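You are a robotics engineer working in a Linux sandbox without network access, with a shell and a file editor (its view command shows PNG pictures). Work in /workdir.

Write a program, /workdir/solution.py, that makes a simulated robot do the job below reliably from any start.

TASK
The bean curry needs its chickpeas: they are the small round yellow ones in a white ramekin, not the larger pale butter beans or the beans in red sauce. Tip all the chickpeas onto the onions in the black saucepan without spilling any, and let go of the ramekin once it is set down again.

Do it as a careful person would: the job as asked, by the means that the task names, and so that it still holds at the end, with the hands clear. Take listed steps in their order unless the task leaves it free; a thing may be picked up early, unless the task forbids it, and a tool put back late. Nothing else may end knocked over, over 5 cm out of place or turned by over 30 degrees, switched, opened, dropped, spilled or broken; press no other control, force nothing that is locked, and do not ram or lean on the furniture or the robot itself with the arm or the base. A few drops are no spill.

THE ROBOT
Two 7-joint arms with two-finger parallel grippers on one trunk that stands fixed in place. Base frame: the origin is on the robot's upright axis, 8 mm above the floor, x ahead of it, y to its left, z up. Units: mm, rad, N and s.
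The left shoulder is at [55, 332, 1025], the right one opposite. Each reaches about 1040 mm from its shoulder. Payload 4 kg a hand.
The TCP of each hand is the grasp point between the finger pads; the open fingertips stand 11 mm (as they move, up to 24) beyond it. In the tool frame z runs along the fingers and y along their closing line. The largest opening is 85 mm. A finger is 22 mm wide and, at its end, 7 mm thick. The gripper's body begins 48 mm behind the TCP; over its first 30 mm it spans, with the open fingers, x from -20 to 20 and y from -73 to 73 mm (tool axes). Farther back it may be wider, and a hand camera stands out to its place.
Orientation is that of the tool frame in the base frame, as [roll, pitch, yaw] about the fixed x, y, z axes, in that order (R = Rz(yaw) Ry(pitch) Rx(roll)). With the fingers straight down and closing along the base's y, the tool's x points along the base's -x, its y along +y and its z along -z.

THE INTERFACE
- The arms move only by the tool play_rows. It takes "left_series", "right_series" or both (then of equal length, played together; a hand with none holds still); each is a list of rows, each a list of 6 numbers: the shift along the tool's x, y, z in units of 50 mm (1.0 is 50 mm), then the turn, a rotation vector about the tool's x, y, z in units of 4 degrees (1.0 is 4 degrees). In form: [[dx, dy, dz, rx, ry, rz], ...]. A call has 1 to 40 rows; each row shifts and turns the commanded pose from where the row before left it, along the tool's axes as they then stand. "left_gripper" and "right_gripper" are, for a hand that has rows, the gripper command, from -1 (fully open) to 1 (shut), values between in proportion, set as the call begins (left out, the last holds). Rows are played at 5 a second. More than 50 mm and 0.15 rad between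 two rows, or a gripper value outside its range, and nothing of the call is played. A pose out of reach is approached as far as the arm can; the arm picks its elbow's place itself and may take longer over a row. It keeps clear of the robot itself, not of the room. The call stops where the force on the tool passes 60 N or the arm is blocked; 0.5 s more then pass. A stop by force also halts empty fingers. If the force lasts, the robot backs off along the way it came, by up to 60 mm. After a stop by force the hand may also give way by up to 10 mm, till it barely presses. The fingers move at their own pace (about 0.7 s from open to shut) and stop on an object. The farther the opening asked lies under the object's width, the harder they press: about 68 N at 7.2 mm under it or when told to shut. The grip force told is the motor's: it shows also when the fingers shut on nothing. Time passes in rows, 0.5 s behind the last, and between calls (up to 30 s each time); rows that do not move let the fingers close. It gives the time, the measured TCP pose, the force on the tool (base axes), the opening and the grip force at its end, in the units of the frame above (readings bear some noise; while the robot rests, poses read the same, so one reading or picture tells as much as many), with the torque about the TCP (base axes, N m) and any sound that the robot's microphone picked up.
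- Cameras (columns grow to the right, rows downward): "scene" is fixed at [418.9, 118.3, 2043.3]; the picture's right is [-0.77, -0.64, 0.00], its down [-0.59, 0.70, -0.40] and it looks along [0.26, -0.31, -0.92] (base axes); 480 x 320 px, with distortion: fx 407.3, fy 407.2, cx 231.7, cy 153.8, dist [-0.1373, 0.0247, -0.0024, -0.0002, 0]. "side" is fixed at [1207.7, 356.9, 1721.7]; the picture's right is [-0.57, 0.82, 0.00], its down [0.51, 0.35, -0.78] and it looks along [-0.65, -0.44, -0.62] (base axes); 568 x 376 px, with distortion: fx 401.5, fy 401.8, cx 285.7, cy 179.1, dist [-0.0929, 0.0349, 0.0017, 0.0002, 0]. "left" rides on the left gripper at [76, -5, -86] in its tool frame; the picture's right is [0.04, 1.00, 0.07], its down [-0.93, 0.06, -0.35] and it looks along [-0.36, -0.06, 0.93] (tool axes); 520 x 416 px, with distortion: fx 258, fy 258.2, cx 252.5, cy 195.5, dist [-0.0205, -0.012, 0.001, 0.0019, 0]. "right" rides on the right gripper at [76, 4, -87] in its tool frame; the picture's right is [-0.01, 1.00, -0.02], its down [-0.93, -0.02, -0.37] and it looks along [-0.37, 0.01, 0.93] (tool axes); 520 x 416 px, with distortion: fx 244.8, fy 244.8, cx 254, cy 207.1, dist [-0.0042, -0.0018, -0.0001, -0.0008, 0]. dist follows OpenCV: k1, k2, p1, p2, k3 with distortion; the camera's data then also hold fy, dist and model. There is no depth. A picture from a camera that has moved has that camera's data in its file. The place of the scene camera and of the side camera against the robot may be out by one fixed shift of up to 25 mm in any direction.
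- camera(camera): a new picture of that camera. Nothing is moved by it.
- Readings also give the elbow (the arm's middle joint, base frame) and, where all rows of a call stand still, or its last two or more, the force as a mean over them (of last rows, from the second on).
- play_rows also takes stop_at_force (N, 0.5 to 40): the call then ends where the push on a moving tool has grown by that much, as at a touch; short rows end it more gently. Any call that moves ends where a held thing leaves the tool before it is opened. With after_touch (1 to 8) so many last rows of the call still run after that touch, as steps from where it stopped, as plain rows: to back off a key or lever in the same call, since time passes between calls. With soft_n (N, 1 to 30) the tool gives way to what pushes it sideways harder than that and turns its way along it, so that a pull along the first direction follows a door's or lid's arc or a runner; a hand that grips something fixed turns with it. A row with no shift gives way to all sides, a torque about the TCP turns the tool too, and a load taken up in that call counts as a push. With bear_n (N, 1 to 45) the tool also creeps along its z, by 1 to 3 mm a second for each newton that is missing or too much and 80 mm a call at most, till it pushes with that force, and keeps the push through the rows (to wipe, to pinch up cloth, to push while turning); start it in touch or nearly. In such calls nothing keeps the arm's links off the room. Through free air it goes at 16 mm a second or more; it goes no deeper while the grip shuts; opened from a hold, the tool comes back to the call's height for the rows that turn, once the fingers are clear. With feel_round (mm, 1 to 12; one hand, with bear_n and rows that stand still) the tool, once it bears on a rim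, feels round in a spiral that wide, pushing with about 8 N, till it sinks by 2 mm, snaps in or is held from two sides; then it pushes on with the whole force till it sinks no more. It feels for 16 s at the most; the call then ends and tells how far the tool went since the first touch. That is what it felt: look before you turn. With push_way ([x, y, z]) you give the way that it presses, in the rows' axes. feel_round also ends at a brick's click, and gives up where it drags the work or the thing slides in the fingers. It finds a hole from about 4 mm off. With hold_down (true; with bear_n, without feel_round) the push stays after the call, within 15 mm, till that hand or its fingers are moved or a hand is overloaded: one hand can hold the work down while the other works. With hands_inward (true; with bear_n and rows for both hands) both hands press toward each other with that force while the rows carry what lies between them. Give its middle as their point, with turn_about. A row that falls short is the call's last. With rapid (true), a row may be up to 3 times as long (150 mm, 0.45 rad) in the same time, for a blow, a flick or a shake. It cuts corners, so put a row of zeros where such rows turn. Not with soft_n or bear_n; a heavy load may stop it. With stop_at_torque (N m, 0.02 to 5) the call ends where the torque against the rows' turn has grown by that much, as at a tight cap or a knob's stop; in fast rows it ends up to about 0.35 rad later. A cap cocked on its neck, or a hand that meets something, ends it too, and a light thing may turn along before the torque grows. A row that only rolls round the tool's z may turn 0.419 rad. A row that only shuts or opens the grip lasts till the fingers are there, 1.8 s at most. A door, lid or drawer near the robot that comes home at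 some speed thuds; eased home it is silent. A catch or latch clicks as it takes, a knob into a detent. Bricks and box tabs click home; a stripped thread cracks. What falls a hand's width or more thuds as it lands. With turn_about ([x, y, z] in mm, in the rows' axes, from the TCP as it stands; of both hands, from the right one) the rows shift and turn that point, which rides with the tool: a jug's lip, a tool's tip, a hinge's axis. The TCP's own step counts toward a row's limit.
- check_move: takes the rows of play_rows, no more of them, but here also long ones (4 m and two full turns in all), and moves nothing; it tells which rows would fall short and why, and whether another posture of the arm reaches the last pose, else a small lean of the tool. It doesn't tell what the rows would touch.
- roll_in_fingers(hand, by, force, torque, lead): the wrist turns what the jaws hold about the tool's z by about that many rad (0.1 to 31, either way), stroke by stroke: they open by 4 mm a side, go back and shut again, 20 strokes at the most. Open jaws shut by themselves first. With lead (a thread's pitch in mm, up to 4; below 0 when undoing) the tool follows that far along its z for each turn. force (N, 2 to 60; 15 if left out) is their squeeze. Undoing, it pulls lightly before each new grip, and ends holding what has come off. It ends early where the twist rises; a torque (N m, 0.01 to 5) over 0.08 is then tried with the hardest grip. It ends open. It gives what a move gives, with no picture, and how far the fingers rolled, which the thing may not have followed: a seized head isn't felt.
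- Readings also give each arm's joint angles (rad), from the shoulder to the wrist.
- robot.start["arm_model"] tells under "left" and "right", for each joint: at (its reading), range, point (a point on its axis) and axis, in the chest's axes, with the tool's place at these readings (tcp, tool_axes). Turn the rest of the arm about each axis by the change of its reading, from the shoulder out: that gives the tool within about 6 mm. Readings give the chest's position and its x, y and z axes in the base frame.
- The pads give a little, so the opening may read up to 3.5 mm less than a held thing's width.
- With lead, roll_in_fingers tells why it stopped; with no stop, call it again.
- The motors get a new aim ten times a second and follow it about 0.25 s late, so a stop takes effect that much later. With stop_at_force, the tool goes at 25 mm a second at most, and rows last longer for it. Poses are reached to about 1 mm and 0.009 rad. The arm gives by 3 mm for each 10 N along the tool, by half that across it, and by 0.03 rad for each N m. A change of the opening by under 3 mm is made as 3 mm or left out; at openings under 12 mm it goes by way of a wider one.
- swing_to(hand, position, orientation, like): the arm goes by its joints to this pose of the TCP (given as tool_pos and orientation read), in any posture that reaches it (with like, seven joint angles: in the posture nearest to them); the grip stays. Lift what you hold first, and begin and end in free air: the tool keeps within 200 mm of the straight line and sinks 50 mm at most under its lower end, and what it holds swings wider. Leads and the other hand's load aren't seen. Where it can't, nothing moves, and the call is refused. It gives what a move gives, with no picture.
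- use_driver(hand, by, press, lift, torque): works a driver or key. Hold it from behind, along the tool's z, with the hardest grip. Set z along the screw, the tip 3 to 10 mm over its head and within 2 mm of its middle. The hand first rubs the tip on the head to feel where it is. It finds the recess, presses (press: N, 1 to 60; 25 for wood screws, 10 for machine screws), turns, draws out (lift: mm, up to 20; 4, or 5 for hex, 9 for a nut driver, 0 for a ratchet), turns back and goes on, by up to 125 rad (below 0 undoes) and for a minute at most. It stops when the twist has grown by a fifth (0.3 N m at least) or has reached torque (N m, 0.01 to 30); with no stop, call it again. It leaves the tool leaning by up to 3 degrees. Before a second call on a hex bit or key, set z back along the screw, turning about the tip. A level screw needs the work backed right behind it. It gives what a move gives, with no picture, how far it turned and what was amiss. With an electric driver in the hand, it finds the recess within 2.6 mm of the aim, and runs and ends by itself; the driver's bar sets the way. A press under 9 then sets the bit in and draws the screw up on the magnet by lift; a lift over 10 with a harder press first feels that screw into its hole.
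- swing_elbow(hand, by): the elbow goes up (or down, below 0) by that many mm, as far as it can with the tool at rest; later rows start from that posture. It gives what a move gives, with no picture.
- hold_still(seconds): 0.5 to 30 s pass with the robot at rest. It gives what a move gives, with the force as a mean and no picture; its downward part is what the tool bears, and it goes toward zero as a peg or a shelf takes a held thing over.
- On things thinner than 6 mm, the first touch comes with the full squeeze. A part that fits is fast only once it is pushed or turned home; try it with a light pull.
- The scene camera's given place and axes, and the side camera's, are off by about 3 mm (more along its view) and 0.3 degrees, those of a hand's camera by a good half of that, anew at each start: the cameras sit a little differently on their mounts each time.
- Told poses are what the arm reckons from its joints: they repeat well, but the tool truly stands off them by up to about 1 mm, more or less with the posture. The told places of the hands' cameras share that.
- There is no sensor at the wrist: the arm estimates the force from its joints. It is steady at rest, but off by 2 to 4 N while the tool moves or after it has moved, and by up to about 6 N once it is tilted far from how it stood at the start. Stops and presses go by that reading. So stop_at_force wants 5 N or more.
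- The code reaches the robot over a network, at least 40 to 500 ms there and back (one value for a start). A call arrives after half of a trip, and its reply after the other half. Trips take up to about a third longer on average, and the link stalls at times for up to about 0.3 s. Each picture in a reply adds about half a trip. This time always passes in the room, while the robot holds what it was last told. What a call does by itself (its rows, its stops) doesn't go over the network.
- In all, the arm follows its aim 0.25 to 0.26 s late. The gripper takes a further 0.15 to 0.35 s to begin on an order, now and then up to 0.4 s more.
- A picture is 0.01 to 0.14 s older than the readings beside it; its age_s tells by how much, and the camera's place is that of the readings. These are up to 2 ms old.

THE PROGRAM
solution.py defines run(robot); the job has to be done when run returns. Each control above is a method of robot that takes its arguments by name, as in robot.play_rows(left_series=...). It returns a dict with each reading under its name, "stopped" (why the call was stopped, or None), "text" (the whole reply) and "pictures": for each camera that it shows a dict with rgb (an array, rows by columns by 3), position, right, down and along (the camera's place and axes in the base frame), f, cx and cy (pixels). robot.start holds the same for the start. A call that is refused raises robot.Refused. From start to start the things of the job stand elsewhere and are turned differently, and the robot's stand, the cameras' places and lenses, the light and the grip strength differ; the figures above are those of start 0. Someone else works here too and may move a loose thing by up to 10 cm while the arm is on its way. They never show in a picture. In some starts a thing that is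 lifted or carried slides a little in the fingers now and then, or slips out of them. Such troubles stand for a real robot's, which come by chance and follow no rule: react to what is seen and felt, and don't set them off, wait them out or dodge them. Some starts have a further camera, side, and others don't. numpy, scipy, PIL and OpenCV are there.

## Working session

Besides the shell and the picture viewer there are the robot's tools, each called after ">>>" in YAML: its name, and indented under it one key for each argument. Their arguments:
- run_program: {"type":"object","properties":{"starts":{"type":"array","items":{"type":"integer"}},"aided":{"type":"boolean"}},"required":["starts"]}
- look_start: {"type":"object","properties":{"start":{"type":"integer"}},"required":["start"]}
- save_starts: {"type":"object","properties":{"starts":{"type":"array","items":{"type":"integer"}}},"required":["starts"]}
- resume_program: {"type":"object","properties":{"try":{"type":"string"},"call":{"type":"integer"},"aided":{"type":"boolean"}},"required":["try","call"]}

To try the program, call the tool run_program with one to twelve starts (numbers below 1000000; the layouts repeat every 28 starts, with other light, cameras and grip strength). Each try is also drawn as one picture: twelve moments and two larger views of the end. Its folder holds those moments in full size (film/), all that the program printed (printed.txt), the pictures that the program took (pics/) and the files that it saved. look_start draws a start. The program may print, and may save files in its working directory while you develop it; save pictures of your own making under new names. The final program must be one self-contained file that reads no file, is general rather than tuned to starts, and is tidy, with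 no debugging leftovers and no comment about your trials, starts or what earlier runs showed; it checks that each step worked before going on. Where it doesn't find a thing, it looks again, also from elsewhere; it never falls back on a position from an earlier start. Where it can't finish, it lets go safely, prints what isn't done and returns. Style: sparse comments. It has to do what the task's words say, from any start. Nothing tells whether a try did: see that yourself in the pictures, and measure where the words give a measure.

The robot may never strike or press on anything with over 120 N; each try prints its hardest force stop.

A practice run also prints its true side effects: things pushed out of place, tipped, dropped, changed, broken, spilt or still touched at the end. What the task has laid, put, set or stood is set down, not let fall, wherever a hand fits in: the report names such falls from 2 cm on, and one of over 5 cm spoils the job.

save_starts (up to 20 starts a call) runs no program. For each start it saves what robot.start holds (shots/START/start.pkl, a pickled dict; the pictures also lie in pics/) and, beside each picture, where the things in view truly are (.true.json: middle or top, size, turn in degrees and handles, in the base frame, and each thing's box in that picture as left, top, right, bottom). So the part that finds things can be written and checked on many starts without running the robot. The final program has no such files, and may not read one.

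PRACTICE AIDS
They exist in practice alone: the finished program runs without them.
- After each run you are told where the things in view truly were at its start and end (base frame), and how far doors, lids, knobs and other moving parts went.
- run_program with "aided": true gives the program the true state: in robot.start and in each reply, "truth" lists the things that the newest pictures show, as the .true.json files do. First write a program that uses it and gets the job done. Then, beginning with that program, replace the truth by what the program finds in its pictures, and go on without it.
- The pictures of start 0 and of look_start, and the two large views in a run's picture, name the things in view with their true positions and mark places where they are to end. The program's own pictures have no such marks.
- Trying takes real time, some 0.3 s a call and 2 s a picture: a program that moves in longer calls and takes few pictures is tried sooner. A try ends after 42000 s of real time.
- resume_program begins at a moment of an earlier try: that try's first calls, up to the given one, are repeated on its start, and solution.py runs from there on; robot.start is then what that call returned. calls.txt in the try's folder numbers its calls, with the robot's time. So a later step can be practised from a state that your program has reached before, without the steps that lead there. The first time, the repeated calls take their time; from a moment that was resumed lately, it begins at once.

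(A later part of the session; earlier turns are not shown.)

View /workdir/tmp/m.png

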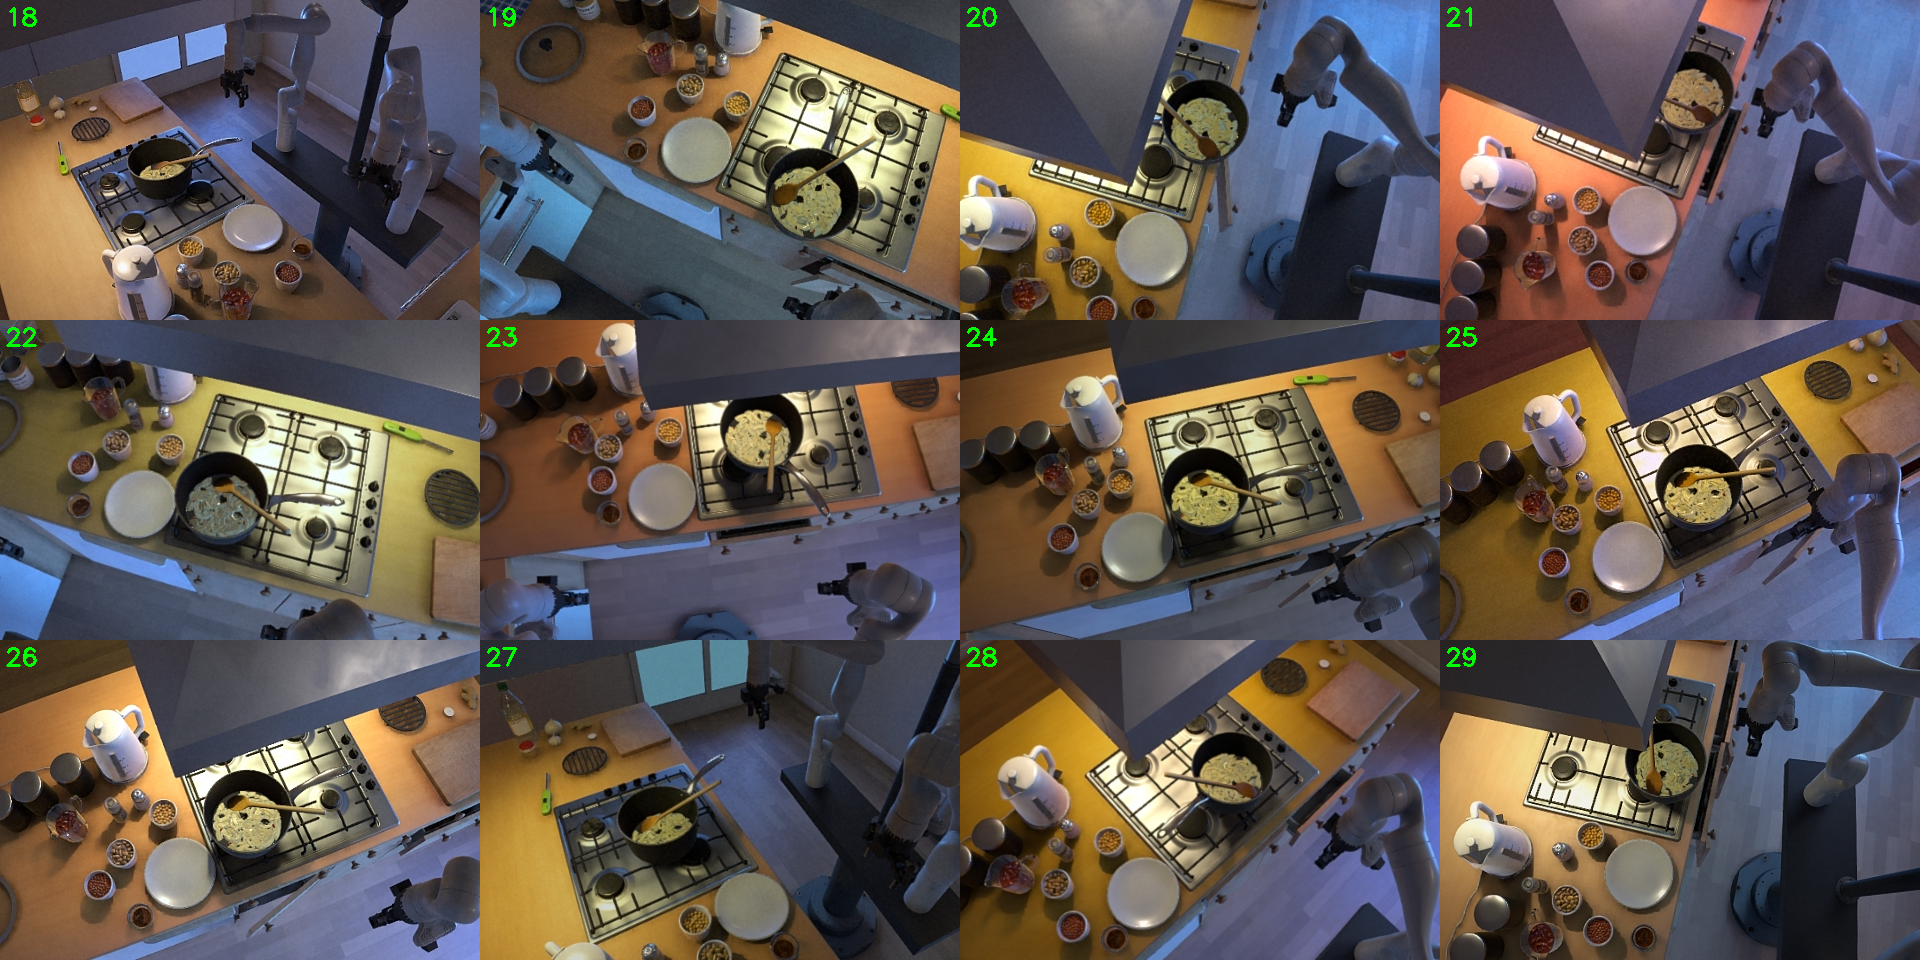

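```bash
cd /workdir; mkdir -p dev; cat > dev/base.py <<'E'
import numpy as np, cv2, pickle
from scipy.spatial.transform import Rotation as Rot
def tool_frame(az,pitch):
    z=np.array([np.cos(az)*np.cos(pitch),np.sin(az)*np.cos(pitch),-np.sin(pitch)])
    y=np.array([np.sin(az),-np.cos(az),0.])
    return np.column_stack([np.cross(y,z),y,z])
class Arm:
    def __init__(s,robot,h):
        s.robot=robot;s.h=h;s.last=robot.start;s.sync()
    def meas(s):
        return np.array(s.last[s.h+'_tool_pos']),Rot.from_euler('xyz',s.last[s.h+'_orientation']).as_matrix()
    def sync(s): s.p,s.R=s.meas()
    def rows(s,poses):
        p,R=s.p,s.R;out=[]
        for q,Q in poses:
            out.append([float(v) for v in np.r_[R.T@(q-p)/50,Rot.from_matrix(R.T@Q).as_rotvec()/np.radians(4)]]);p,R=q,Q
        return out
    def line(s,p,R,step=35,turn=0.12):
        p=np.array(p,float);w=Rot.from_matrix(s.R.T@R).as_rotvec()
        n=int(max(1,np.ceil(np.linalg.norm(p-s.p)/step),np.ceil(np.linalg.norm(w)/turn)))
        return [(s.p+(p-s.p)*t,s.R@Rot.from_rotvec(w*t).as_matrix()) for t in np.arange(1,n+1)/n]
    def play(s,poses,grip=None,**kw):
        for i in range(0,len(poses),40):
            P=poses[i:i+40];a={s.h+'_series':s.rows(P)}
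            if grip is not None:a[s.h+'_gripper']=grip
            s.last=s.robot.play_rows(**a,**kw);s.p,s.R=P[-1]
            m,M=s.meas();r=s.last
            print('t',r['time'],'err',(m-s.p).round(1),Rot.from_matrix(s.R.T@M).as_rotvec().round(3),'q',r[s.h+'_joint angles'],'F',r[s.h+'_force'],r[s.h+'_grip_width'],r['stopped'],list(r.get('pictures',{})))
            if r['stopped']: s.sync();break
        return s.last
    def move(s,p,R,step=35,turn=0.12,**kw): return s.play(s.line(p,R,step,turn),**kw)
E
cat dev/base.py > solution.py; cat >> solution.py <<'E'
def run(robot):
    T={t['name']:t for t in robot.start['truth']} if isinstance(robot.start['truth'],list) else {t['name']:t for t in robot.start['truth']['things']}
    c=np.array(T['chickpea ramekin']['centre'])
    L=Arm(robot,'left');Rr=Arm(robot,'right');d=np.radians
    pics=[]
    def snap(cam):
        r=robot.camera(camera=cam);pics.append((cam,r['pictures'][cam]));return r
    print(robot.check_move(left_series=L.rows(L.line(L.p,tool_frame(d(90),d(90)))))['text'])
    print(robot.check_move(left_series=L.rows(L.line(L.p,tool_frame(d(-90),d(90))))))
    R=tool_frame(d(-10),d(40))
    r=robot.swing_to(hand='left',position=[600,170,1200],orientation=list(Rot.from_matrix(R).as_euler('xyz')));print(r['text']);L.last=r;L.sync()
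    print(snap('left')['text']);snap('side')
    R=tool_frame(d(25),d(35))
    r=robot.swing_to(hand='right',position=[520,-380,1250],orientation=list(Rot.from_matrix(R).as_euler('xyz')));print(r['text']);Rr.last=r;Rr.sync()
    snap('right')
    R=tool_frame(d(-5),d(28))
    print(L.move(c+[0,0,5]-R[:,2]*200,R)['text']);snap('left')
    L.move(c+[0,0,5]-R[:,2]*100,R);snap('left');snap('side');snap('scene')
    R=tool_frame(d(-5),d(5))
    L.move(c+[-190,15,55],R);snap('left')
    pickle.dump(pics,open('pics.pkl','wb'))
E
```

```text
(no output)
```

>>> run_program:
  starts: [3]
  aided: true

```text
start 3: the program ran to its end; ended at 30 s after 15 calls; force stops 0; side effects: none; picture: runs/003_start3/film.png
truly, at the start (base frame, mm): chickpea ramekin middle [873.0, 69.0, 932.0], turned 64.0 degrees; black saucepan middle [747.0, -268.0, 1019.0], turned -167.0 degrees; small glass bowl middle [649.0, 281.0, 921.0], turned -58.0 degrees; wooden spoon middle [767.0, -253.0, 1035.0], turned -29.0 degrees; small burner cap middle [739.0, -411.0, 927.0], turned -91.0 degrees; small burner crown middle [739.0, -411.0, 918.0], turned -91.0 degrees; kitchen scale tare button middle [489.0, 706.0, 922.0], slid to -0.0 (shut 0.0, open 2.0); dishwasher start button middle [391.0, 600.0, 774.0], slid to -0.0 (shut 0.0, open 2.0); baked bean ramekin middle [774.0, 308.0, 932.0], turned -78.0 degrees
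truly, at the end (base frame, mm): chickpea ramekin middle [873.0, 69.0, 932.0], turned 64.0 degrees; black saucepan middle [747.0, -268.0, 1019.0], turned -167.0 degrees; white side plate middle [696.0, 88.0, 912.0], turned -75.0 degrees; small glass bowl middle [649.0, 281.0, 921.0], turned -58.0 degrees; butter bean ramekin middle [840.0, 216.0, 932.0], turned -92.0 degrees; baked bean ramekin middle [774.0, 308.0, 932.0], turned -78.0 degrees; large burner cap middle [742.0, -156.0, 928.0], turned 40.0 degrees; large burner crown middle [742.0, -156.0, 918.0], turned -91.0 degrees; pepper mill head middle [922.0, 179.0, 1009.0], turned to -0.0 degrees (shut 0.0, open 360.0); pepper mill middle [922.0, 179.0, 948.0], turned -57.0 degrees; salt shaker middle [975.0, 117.0, 940.0], turned -90.0 degrees; wide pan support middle [857.0, -157.0, 926.0], turned -91.0 degrees; glass jug middle [914.0, 317.0, 959.0], turned 3.0 degrees; wooden spoon middle [767.0, -253.0, 1035.0], turned -29.0 degrees; cutlery drawer middle [766.0, -218.0, 768.0], slid to 0.0 (shut 0.0, open 380.0); small burner cap middle [739.0, -411.0, 927.0], turned -91.0 degrees
truly, parts that move: kitchen scale tare button slides from 0 (shut) to 2 (open) mm: -0 at the start, -0 to -0 on the way, -0 at the end; dishwasher start button slides from 0 (shut) to 2 (open) mm: -0 at the start, -0 to -0 on the way, -0 at the end; pepper mill head turns from 0 (shut) to 360 (open) degrees: -0 at the start, -0 to -0 on the way, -0 at the end; front right ring knob turns from 0 (shut) to 160 (open) degrees: 0 at the start, 0 to 0 on the way, 0 at the end; cutlery drawer slides from 0 (shut) to 380 (open) mm: 0 at the start, 0 to 0 on the way, 0 at the end
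[-3.135, -0.874, -0.185]
left_force: [2.3, -0.3, -0.9]
left_torque: [0.09, 0.02, 0.03]
left_grip_width: 85.1
left_grip_force: 0.1
left_joint angles: [0.564, 0.037, 0.206, 1.684, 0.253, 0.571, -0.332]
left_elbow: [77.1, 326.0, 1445.1]
right_tool_pos: [373.8, -335.7, 1129.0]
right_orientation: [3.141, 0.0, 3.141]
right_force: [0.4, -1.2, -1.6]
right_torque: [0.2, -0.24, 0.0]
right_grip_width: 85.1
right_grip_force: 0.1
right_joint angles: [-1.88, -0.304, -1.408, 1.567, -0.3, 1.621, -2.679]
right_elbow: [89.7, -201.0, 1424.9]
chest position: [-0.1, 0.2, 1024.9]
chest axes: [[1.0, 0.0, 0.0], [0.0, 1.0, 0.0], [0.0, 0.0, 1.0]]
taken
time: 21.1
left_tool_pos: [600.0, 169.8, 1200.1]
left_orientation: [-3.133, -0.876, -0.185]
left_force: [2.0, -1.4, -2.1]
left_torque: [0.36, -0.17, 0.15]
left_grip_width: 85.1
left_grip_force: 0.1
left_joint angles: [0.564, 0.037, 0.206, 1.684, 0.253, 0.569, -0.332]
left_elbow: [77.1, 326.0, 1445.1]
right_tool_pos: [519.9, -380.3, 1249.8]
right_orientation: [-3.134, -0.96, 0.432]
right_force: [-3.1, -1.7, -3.1]
right_torque: [0.23, -0.84, 0.24]
right_grip_width: 85.1
right_grip_force: 0.0
right_joint angles: [1.216, -0.6, 1.031, 1.73, 0.218, 0.805, 0.353]
right_elbow: [-13.2, -550.9, 1375.2]
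chest position: [-0.1, 0.2, 1024.9]
chest axes: [[1.0, 0.0, 0.0], [0.0, 1.0, 0.0], [0.0, 0.0, 1.0]]
t 24.1 err [0.1 0.1 0.5] [ 0.    -0.005 -0.005] q [1.222, 0.691, 1.058, 1.861, 0.656, -0.199, -1.258] F [2.3, -0.5, 0.1] 85.1 None []
time: 24.1
left_tool_pos: [697.2, 84.5, 1031.4]
left_orientation: [3.133, -1.077, -0.077]
left_force: [2.3, -0.5, 0.1]
left_torque: [0.41, -0.12, 0.21]
left_grip_width: 85.1
left_grip_force: 0.0
left_joint angles: [1.222, 0.691, 1.058, 1.861, 0.656, -0.199, -1.258]
left_elbow: [160.9, 76.8, 1345.1]
right_tool_pos: [520.0, -379.7, 1249.8]
right_orientation: [-3.135, -0.958, 0.434]
right_force: [-3.9, -0.8, -2.4]
right_torque: [0.17, -0.71, 0.19]
right_grip_width: 85.1
right_grip_force: 0.1
right_joint angles: [1.216, -0.597, 1.031, 1.73, 0.218, 0.805, 0.351]
right_elbow: [-13.0, -551.1, 1375.8]
left joints allow a turn about the tool's z of: [6.109, -3.84]
chest position: [-0.1, 0.2, 1024.9]
chest axes: [[1.0, 0.0, 0.0], [0.0, 1.0, 0.0], [0.0, 0.0, 1.0]]
t 26.1 err [0.3 0.6 1. ] [ 0.003 -0.    -0.008] q [0.974, 0.86, 0.881, 1.616, 0.635, -0.201, -1.281] F [1.1, -0.7, 0.2] 85.1 None []
t 29.7 err [0.2 0.3 0.5] [ 0.008 -0.003 -0.005] q [1.407, 1.356, 1.372, 2.1, -0.079, -0.747, -1.265] F [2.8, -1.6, -1.5] 85.1 None []
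```

```bash
cd /workdir; ls -R runs/003_start3; head -c 2500 runs/003_start3/printed.txt; cat runs/003_start3/calls.txt | cut -c1-200; cat > tmp/pm.py <<'E'
import sys,glob,cv2,numpy as np
fs=sorted(glob.glob(sys.argv[1]+'/pics/*.png'))
fs=[f for f in fs if '/000_' not in f]
if len(sys.argv)>2: fs=[f for f in fs if any(k in f.split('/')[-1] for k in sys.argv[2:])]
ims=[]
for f in fs:
    im=cv2.imread(f);o=np.zeros((416,568,3),np.uint8);o[:im.shape[0],:im.shape[1]]=im[:416,:568]
    cv2.putText(o,f.split('/')[-1],(5,20),0,0.6,(0,255,0),1);ims.append(o)
while len(ims)%3: ims.append(ims[0]*0)
cv2.imwrite('tmp/m.png',np.vstack([np.hstack(ims[i:i+3]) for i in range(0,len(ims),3)]))
E
python3 tmp/pm.py runs/003_start3
```

```text
runs/003_start3:
calls.txt
film
film.png
pics
pics.pkl
printed.txt
solution.py

runs/003_start3/film:
00_0s.png
01_0s.png
02_10s.png
03_10s.png
04_21s.png
05_21s.png
06_26s.png
07_26s.png
08_28s.png
09_28s.png
10_30s.png
11_30s.png

runs/003_start3/pics:
000_left.json
000_left.png
000_right.json
000_right.png
000_scene.json
000_scene.png
000_side.json
000_side.png
005_left.json
005_left.png
006_side.json
006_side.png
009_right.json
009_right.png
011_left.json
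011_left.png
014_left.json
014_left.png
015_side.json
015_side.png
016_scene.json
016_scene.png
018_left.json
018_left.png
left hand would fall short: row 10, 11, 12, 13, 14 (row 10: joint 6, 7 at its end (1 is at the shoulder); short by 1.0 mm and 0.052 rad; another posture of the arm reaches the last pose)
{'stopped': None, 'text': 'every row is in reach', 'every row is in reach': '', 'truth': [{'name': 'chickpea ramekin', 'centre': [873.0, 69.0, 932.0], 'size': [83.0, 81.0, 59.0], 'yaw': 64.0, 'tilt': 0, 'foot_top_z': [903.0, 961.0]}, {'name': 'black saucepan', 'centre': [747.0, -268.0, 1019.0], 'size': [416.0, 233.0, 147.0], 'yaw': -167.0, 'tilt': 0, 'foot_top_z': [946.0, 1092.0], 'handles': [[622.0, -298.0, 1085.0]]}, {'name': 'small glass bowl', 'centre': [649.0, 281.0, 921.0], 'size': [74.0, 72.0, 37.0], 'yaw': -58.0, 'tilt': 0, 'foot_top_z': [903.0, 940.0]}, {'name': 'wooden spoon', 'centre': [767.0, -253.0, 1035.0], 'size': [315.0, 51.0, 14.0], 'yaw': -29.0, 'tilt': 32, 'foot_top_z': [944.0, 1126.0], 'handles': [[695.0, -213.0, 1087.0]]}, {'name': 'small burner cap', 'centre': [739.0, -411.0, 927.0], 'size': [54.0, 54.0, 8.0], 'yaw': -91.0, 'tilt': 0, 'foot_top_z': [923.0, 931.0]}, {'name': 'small burner crown', 'centre': [739.0, -411.0, 918.0], 'size': [58.0, 58.0, 14.0], 'yaw': -91.0, 'tilt': 0, 'foot_top_z': [912.0, 925.0]}, {'name': 'kitchen scale tare button', 'centre': [489.0, 706.0, 922.0], 'handles': [[489.0, 706.0, 923.0]], 'moves': 'slides', 'axis': [0.0, 0.0, -1.0], 'now': -0.0, 'shut_open': [0.0, 2.0]}, {'name': 'dishwasher start button', 'centre': [391.0, 600.0, 774.0], 'handles': [[391.0, 598.0, 774.0]], 'moves': 'slides', 'axis': [0.01, 1.0, 0.0], 'now': -0.0, 'shut_open': [0.0, 2.0]}, {'name': 'baked bean ramekin', 'centre': [774.0, 308.0, 932.0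], 'size': [83.0, 81.0, 59.0], 'yaw': -78.0, 'tilt': 0, 'foot_top_z': [903.0, 961.0]}], 'pictures': {}}
time: 10.2
left_tool_pos: [599.9, 169.7, 1200.1]
left_orientation: [-3.135, -0.874, -0.185]
left_force: [2.3, -0.3, -0.9]
left_torque: [0.09, 0.02, 0.03]
left_grip_width: 85.1
left_grip_force: 0.1
left_joint angles: [0.564, 0.037, 0.206, 1.684, 0.253, 0.571, -0.332]
left_elbow: [77.1, 326.0, 1445.1]
right_tool_pos: [373.8, -335.7, 1129.0]
right_orientation: [3.141, 0.0, 3.141]
right_force: [0.4, -1.2, -1.6]
right_torque: [0.2, -0.24, 0.0]
right_grip_width: 85.1
right_grip_force: 0.1
right_joint angles: [-1.88, -0.304, -1.408, 1.567, -0.3, 1.621, -2.679]
right_elbow: [89.7, -201.0, 1424.9]
chest position: [-0.1, 0.2, 1024.9]
chest axes: [[1.0, 0.0, 0.0], [0.0, 1.0, 0.0], [0.0, 0.0, 1.0]]
taken
time: 21.1
left_t1 0.2 s check_move
2 0.6 s check_move
3 10.2 s swing_to
4 10.6 s camera
5 11.2 s camera
6 21.1 s swing_to
7 21.6 s camera
8 24.1 s play_rows
9 24.5 s camera
10 26.1 s play_rows
11 26.6 s camera
12 27.2 s camera
13 27.7 s camera
14 29.7 s play_rows
15 30.0 s camera
```

View /workdir/tmp/m.png

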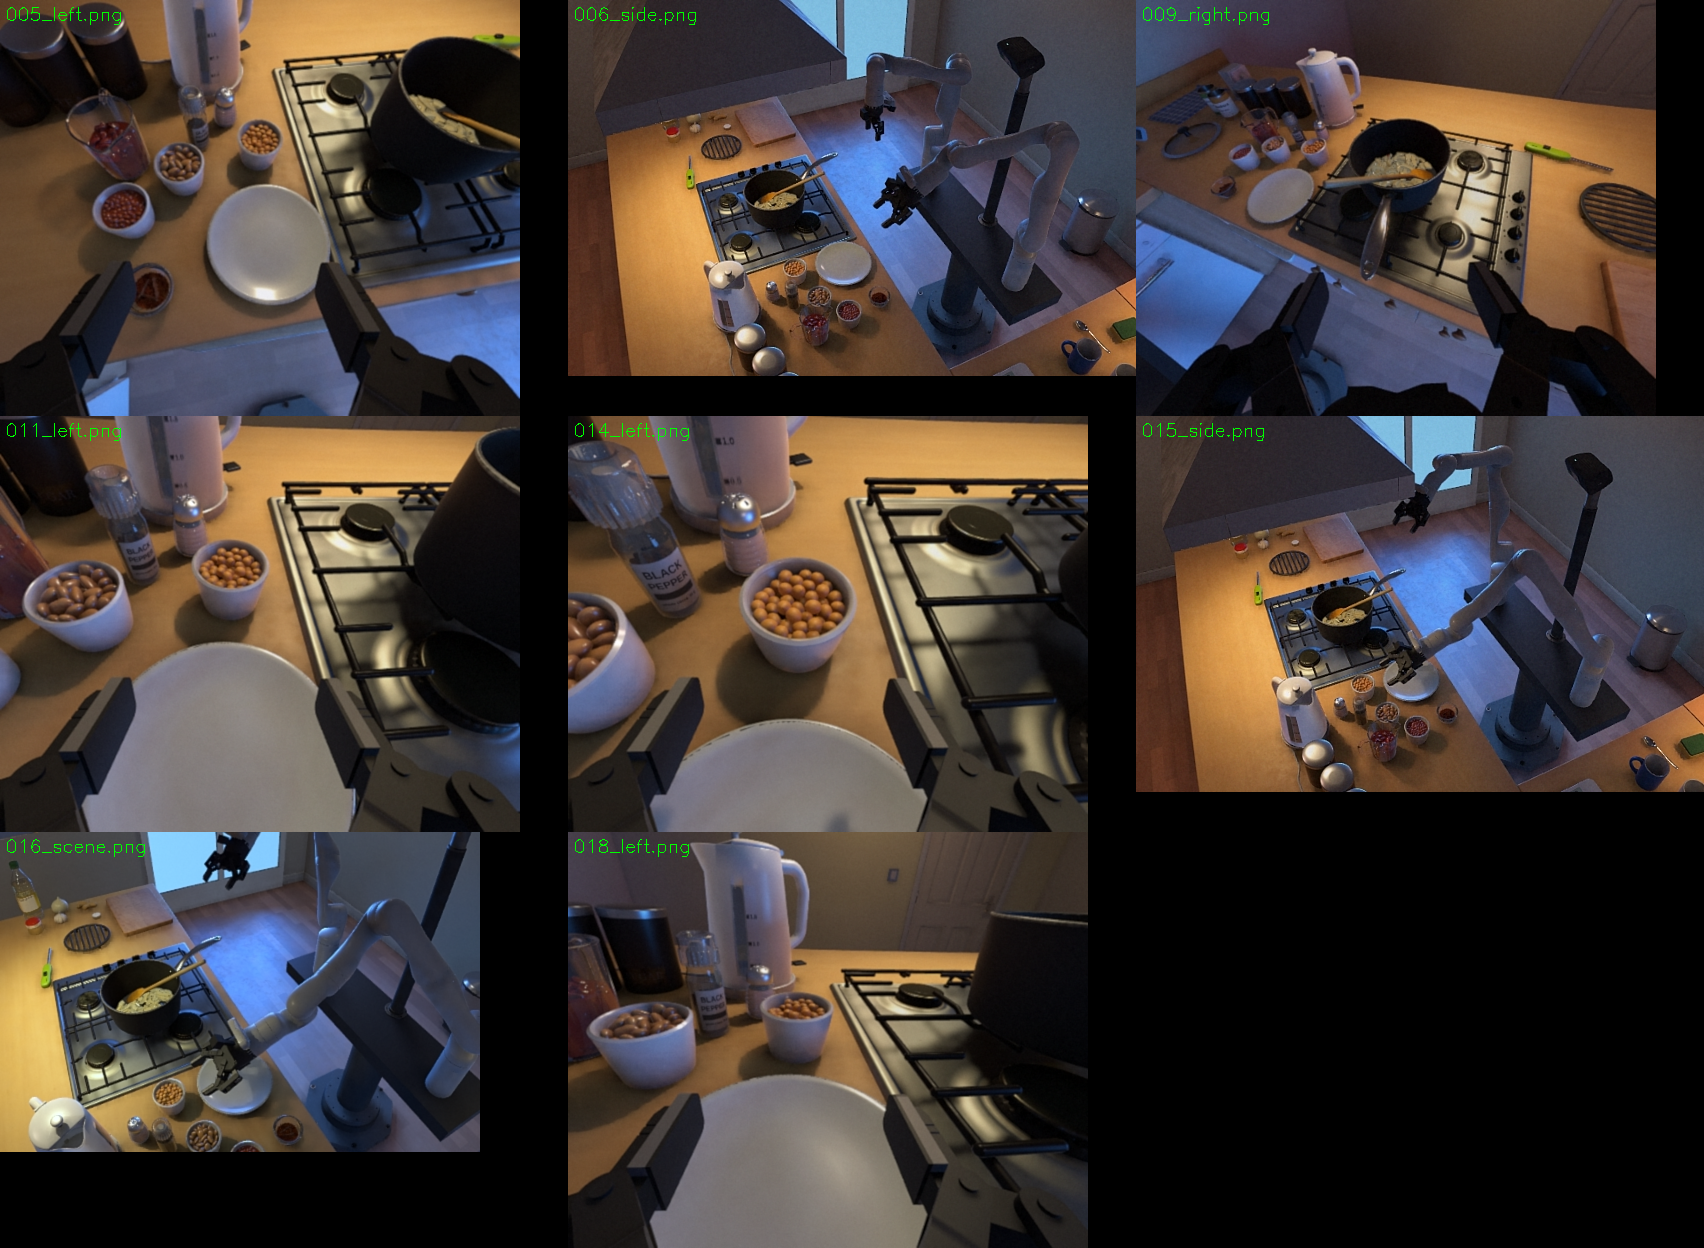

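```bash
cd /workdir; cat > dev/cam.py <<'E'
import numpy as np,cv2
def project(pic,P):
    d=np.asarray(P,float)-pic['position']
    z=d@pic['along'];x=d@pic['right']/z;y=d@pic['down']/z
    k1,k2,p1,p2,k3=pic.get('dist',[0]*5);r=x*x+y*y;g=1+r*(k1+r*(k2+r*k3))
    return np.stack([pic['f']*(x*g+2*p1*x*y+p2*(r+2*x*x))+pic['cx'],pic.get('fy',pic['f'])*(y*g+p1*(r+2*y*y)+2*p2*x*y)+pic['cy']],-1)
def circ(c,r,n=90):
    a=np.linspace(0,2*np.pi,n,endpoint=False);return np.asarray(c,float)+r*np.stack([np.cos(a),np.sin(a),0*a],-1)
def crop(pic,c,half,S,curves=(),gamma=0.7):
    u,v=project(pic,c).astype(int);x0,y0=u-half,v-half
    M=np.array([[S,0,-x0*S],[0,S,-y0*S]],float)
    im=cv2.warpAffine(((pic['rgb'][:,:,::-1]/255.)**gamma*255).astype(np.uint8),M,(int(2*half*S),int(2*half*S)),flags=cv2.INTER_CUBIC)
    for P in curves:
        for q in project(pic,P): cv2.circle(im,(int(round((q[0]-x0)*S)),int(round((q[1]-y0)*S))),1,(0,255,0),-1)
    return im
E
cat > tmp/a.py <<'E'
import sys;sys.path.insert(0,'dev')
from cam import *
import pickle
P=pickle.load(open('runs/003_start3/pics.pkl','rb'))
c=np.array([873,69,903.])
cur=[circ(c+[0,0,58],41,40),circ(c+[0,0,0],30,40)]
a=crop(P[7][1],c+[0,0,30],50,7,cur);b=crop(P[4][1],c+[0,0,30],70,5,cur)
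pc=np.array([836,-247,946.])
cur=[circ(pc+[0,0,125],116,60),circ(pc,100,60)]
d=crop(P[2][1],pc+[0,0,60],100,3.5,cur,0.5);e=crop(P[0][1],pc+[0,0,60],100,3.5,cur,0.5)
cv2.imwrite('tmp/m.png',np.vstack([np.hstack([a,b]),np.hstack([d,e])]))
E
python3 tmp/a.py
```

```text
(no output)
```

View /workdir/tmp/m.png

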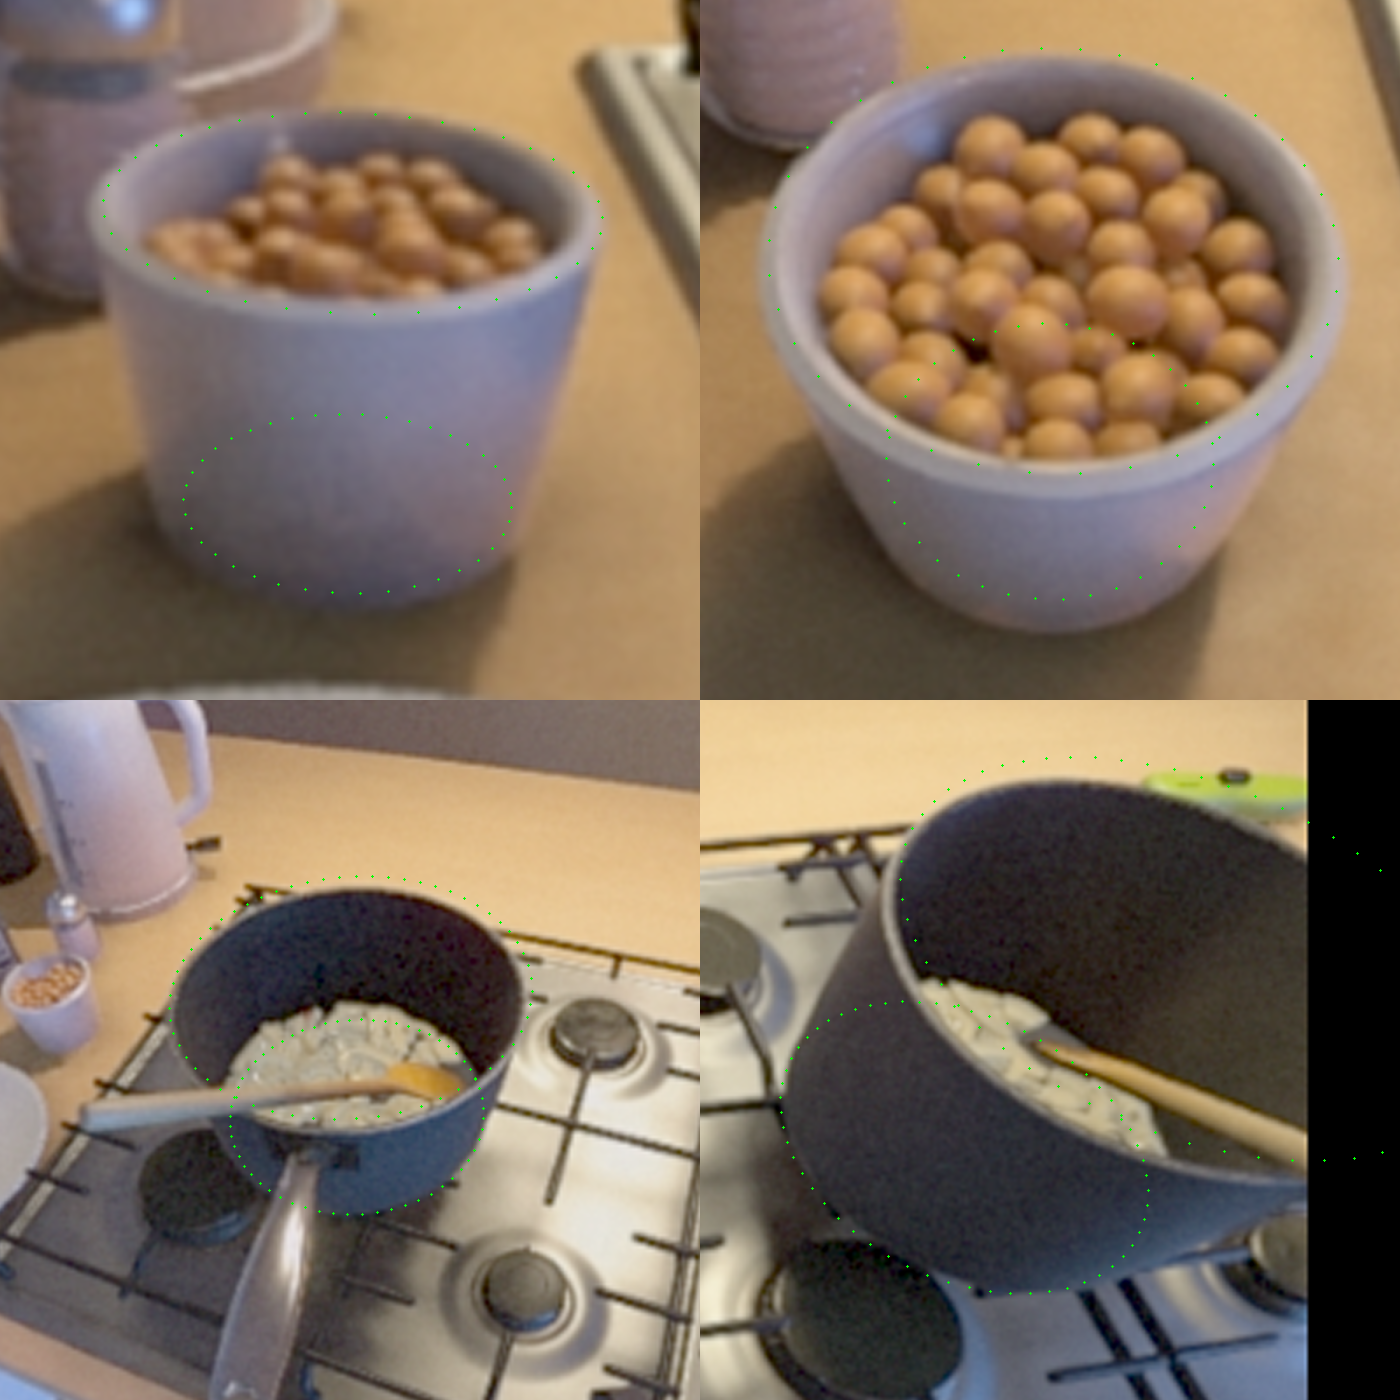

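```bash
cd /workdir; cat > tmp/a.py <<'E'
import sys;sys.path.insert(0,'dev')
from cam import *
import pickle
from scipy.spatial.transform import Rotation as Rot
ims=[]
for s,cam,h in [(12,'side','right'),(16,'side','right'),(2,'side','right'),(15,'scene','right'),(17,'side','right'),(4,'scene','right')]:
    d=pickle.load(open(f'shots/{s}/start.pkl','rb'))
    p=np.array(d[h+'_tool_pos']);R=Rot.from_euler('xyz',d[h+'_orientation']).as_matrix()
    g=np.array([[x,0,z] for x in range(-50,126,25) for z in range(-250,1,25)],float)
    ims.append(crop(d['pictures'][cam],p+R@[20,0,-110],75,3.6,[p+g@R.T],0.45))
cv2.imwrite('tmp/m.png',np.vstack([np.hstack(ims[:3]),np.hstack(ims[3:])]))
E
python3 tmp/a.py; python3 -c "
import cv2;print(cv2.imread('/workdir/runs/003_start3/film/06_26s.png').shape,cv2.imread('/workdir/runs/003_start3/film.png').shape)"
```

```text
(400, 640, 3) (1000, 1280, 3)
```

View /workdir/tmp/m.png

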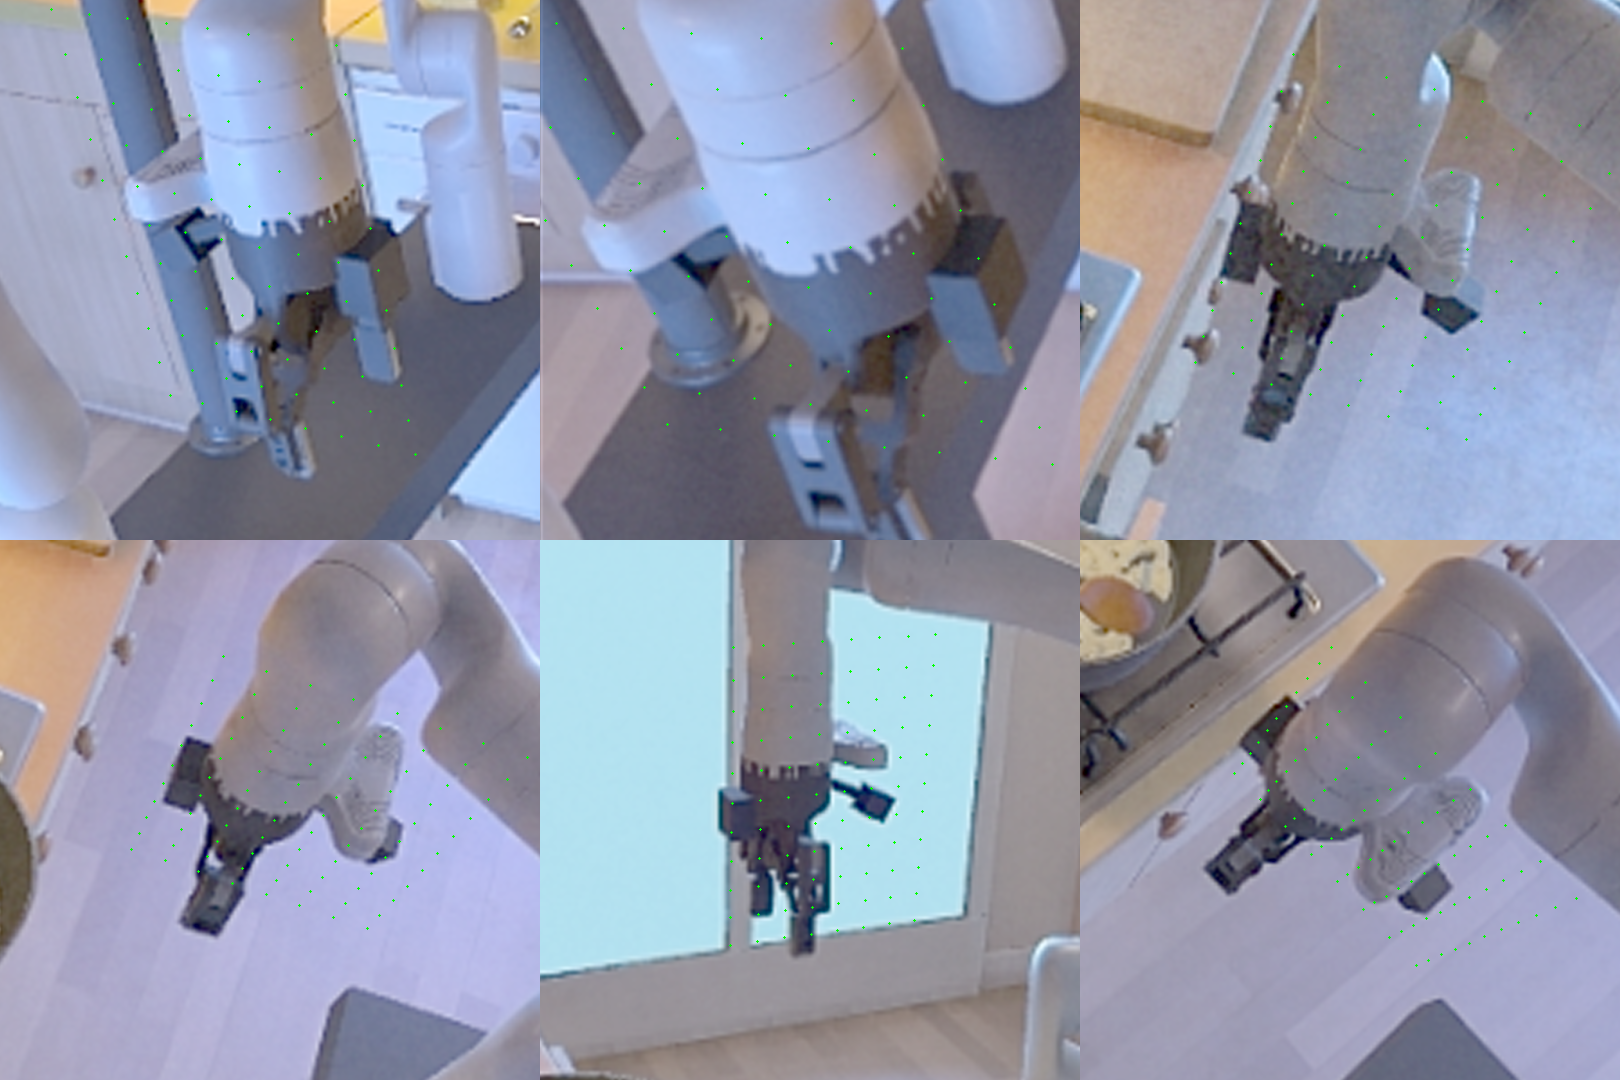

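```bash
cd /workdir; cat > tmp/a.py <<'E'
import sys;sys.path.insert(0,'dev')
from cam import *
import pickle
for s in range(0,28,2):
    d=pickle.load(open(f'shots/{s}/start.pkl','rb'))
    print(s,np.round(d['left_tool_pos']),np.round(d['left_joint angles'],1),np.round(d['right_tool_pos']),np.round(d['right_joint angles'],1),d['left_orientation'])
def ray(p,u,v):
    K=np.array([[p['f'],0,p['cx']],[0,p['fy'],p['cy']],[0,0,1]])
    x,y=cv2.undistortPoints(np.array([[[u,v]]],float),K,p['dist'])[0,0]
    r=p['along']+x*p['right']+y*p['down'];return r/np.linalg.norm(r)
a=pickle.load(open('shots/0/start.pkl','rb'))['pictures']['scene'];b=pickle.load(open('shots/28/start.pkl','rb'))['pictures']['scene']
c=pickle.load(open('shots/3/start.pkl','rb'))['pictures']['side']
L=[(a['position'],ray(a,224*.8,139*.8)),(b['position'],ray(b,1136-960,762-640)),(c['position']-[21,37,11],ray(c,846-568,87))]
A=sum(np.eye(3)-np.outer(r,r) for p,r in L);B=sum((np.eye(3)-np.outer(r,r))@p for p,r in L)
for i,j in [(0,1),(0,2),(1,2)]:
    A=sum(np.eye(3)-np.outer(r,r) for p,r in (L[i],L[j]));B=sum((np.eye(3)-np.outer(r,r))@p for p,r in (L[i],L[j]));print(np.linalg.solve(A,B))
E
python3 tmp/a.py
```

```text
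0 [ 374.  335. 1129.] [-1.1  0.6 -1.9  1.6  0.6  1.7  2.4] [ 374. -336. 1129.] [-1.9 -0.3 -1.4  1.6 -0.3  1.6 -2.7] [-3.142, 0.0, 3.141]
2 [ 374.  335. 1129.] [-1.3  0.4 -1.7  1.6  0.4  1.6  2.7] [ 374. -335. 1130.] [-1.9 -0.4 -1.3  1.6 -0.4  1.7 -2.6] [-3.142, 0.0, 3.142]
4 [ 373.  335. 1129.] [-1.9 -0.4 -1.4  1.6 -0.3  1.6 -2.6] [ 373. -335. 1129.] [ 1.4 -0.1  1.3  1.6  0.1  1.6  3. ] [-3.141, 0.0, 3.141]
6 [ 374.  335. 1129.] [ 1.9 -0.6  1.1  1.6  0.6  1.8  2.4] [ 374. -335. 1129.] [ 2.  -0.7  1.1  1.6  0.6  1.8  2.3] [3.14, 0.003, -3.136]
8 [ 373.  336. 1130.] [-1.9 -0.4 -1.3  1.6 -0.4  1.7 -2.6] [ 374. -336. 1130.] [-1.9 -0.4 -1.3  1.6 -0.4  1.7 -2.6] [-3.138, 0.0, -3.138]
10 [ 374.  335. 1129.] [-1.9 -0.3 -1.4  1.6 -0.3  1.6 -2.6] [ 373. -336. 1129.] [ 1.4 -0.1  1.3  1.6  0.1  1.6  3. ] [-3.142, 0.0, -3.142]
12 [ 373.  335. 1130.] [-1.9 -0.2 -1.5  1.6 -0.2  1.6 -2.8] [ 374. -335. 1129.] [ 1.4 -0.1  1.3  1.6  0.1  1.6  3. ] [-3.142, 0.0, 3.141]
14 [ 374.  336. 1130.] [-1.3  0.4 -1.7  1.6  0.4  1.6  2.7] [ 374. -336. 1129.] [-1.9 -0.4 -1.3  1.6 -0.4  1.7 -2.6] [3.141, 0.0, -3.141]
16 [ 374.  335. 1130.] [-1.9 -0.3 -1.4  1.6 -0.3  1.6 -2.6] [ 374. -335. 1129.] [-1.9 -0.4 -1.3  1.6 -0.4  1.7 -2.6] [3.138, 0.0, -3.141]
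18 [ 374.  335. 1130.] [-1.9 -0.4 -1.3  1.6 -0.4  1.7 -2.6] [ 374. -336. 1129.] [-1.9 -0.3 -1.4  1.6 -0.3  1.6 -2.7] [3.142, 0.002, 3.14]
20 [ 374.  335. 1129.] [-1.9 -0.4 -1.3  1.6 -0.4  1.7 -2.6] [ 374. -335. 1130.] [-1.9 -0.3 -1.4  1.6 -0.3  1.6 -2.7] [-3.141, 0.0, 3.14]
22 [ 374.  335. 1130.] [-1.9 -0.3 -1.4  1.6 -0.3  1.6 -2.6] [ 374. -335. 1129.] [ 2.  -0.7  1.1  1.6  0.6  1.8  2.3] [3.138, 0.003, 3.134]
24 [ 373.  336. 1129.] [-1.9 -0.4 -1.4  1.6 -0.3  1.6 -2.6] [ 374. -336. 1129.] [ 1.4 -0.1  1.3  1.6  0.1  1.6  3. ] [-3.141, 0.0, -3.14]
26 [ 374.  336. 1129.] [-1.9 -0.3 -1.4  1.6 -0.3  1.6 -2.6] [ 374. -336. 1129.] [ 2.  -0.6  1.1  1.6  0.6  1.8  2.3] [3.142, 0.002, -3.141]
[ 618.84007652  -25.41384263 1625.38515225]
[ 630.60678695  -33.30344406 1593.82944094]
[ 631.60480947  -30.44712434 1595.31277736]
```

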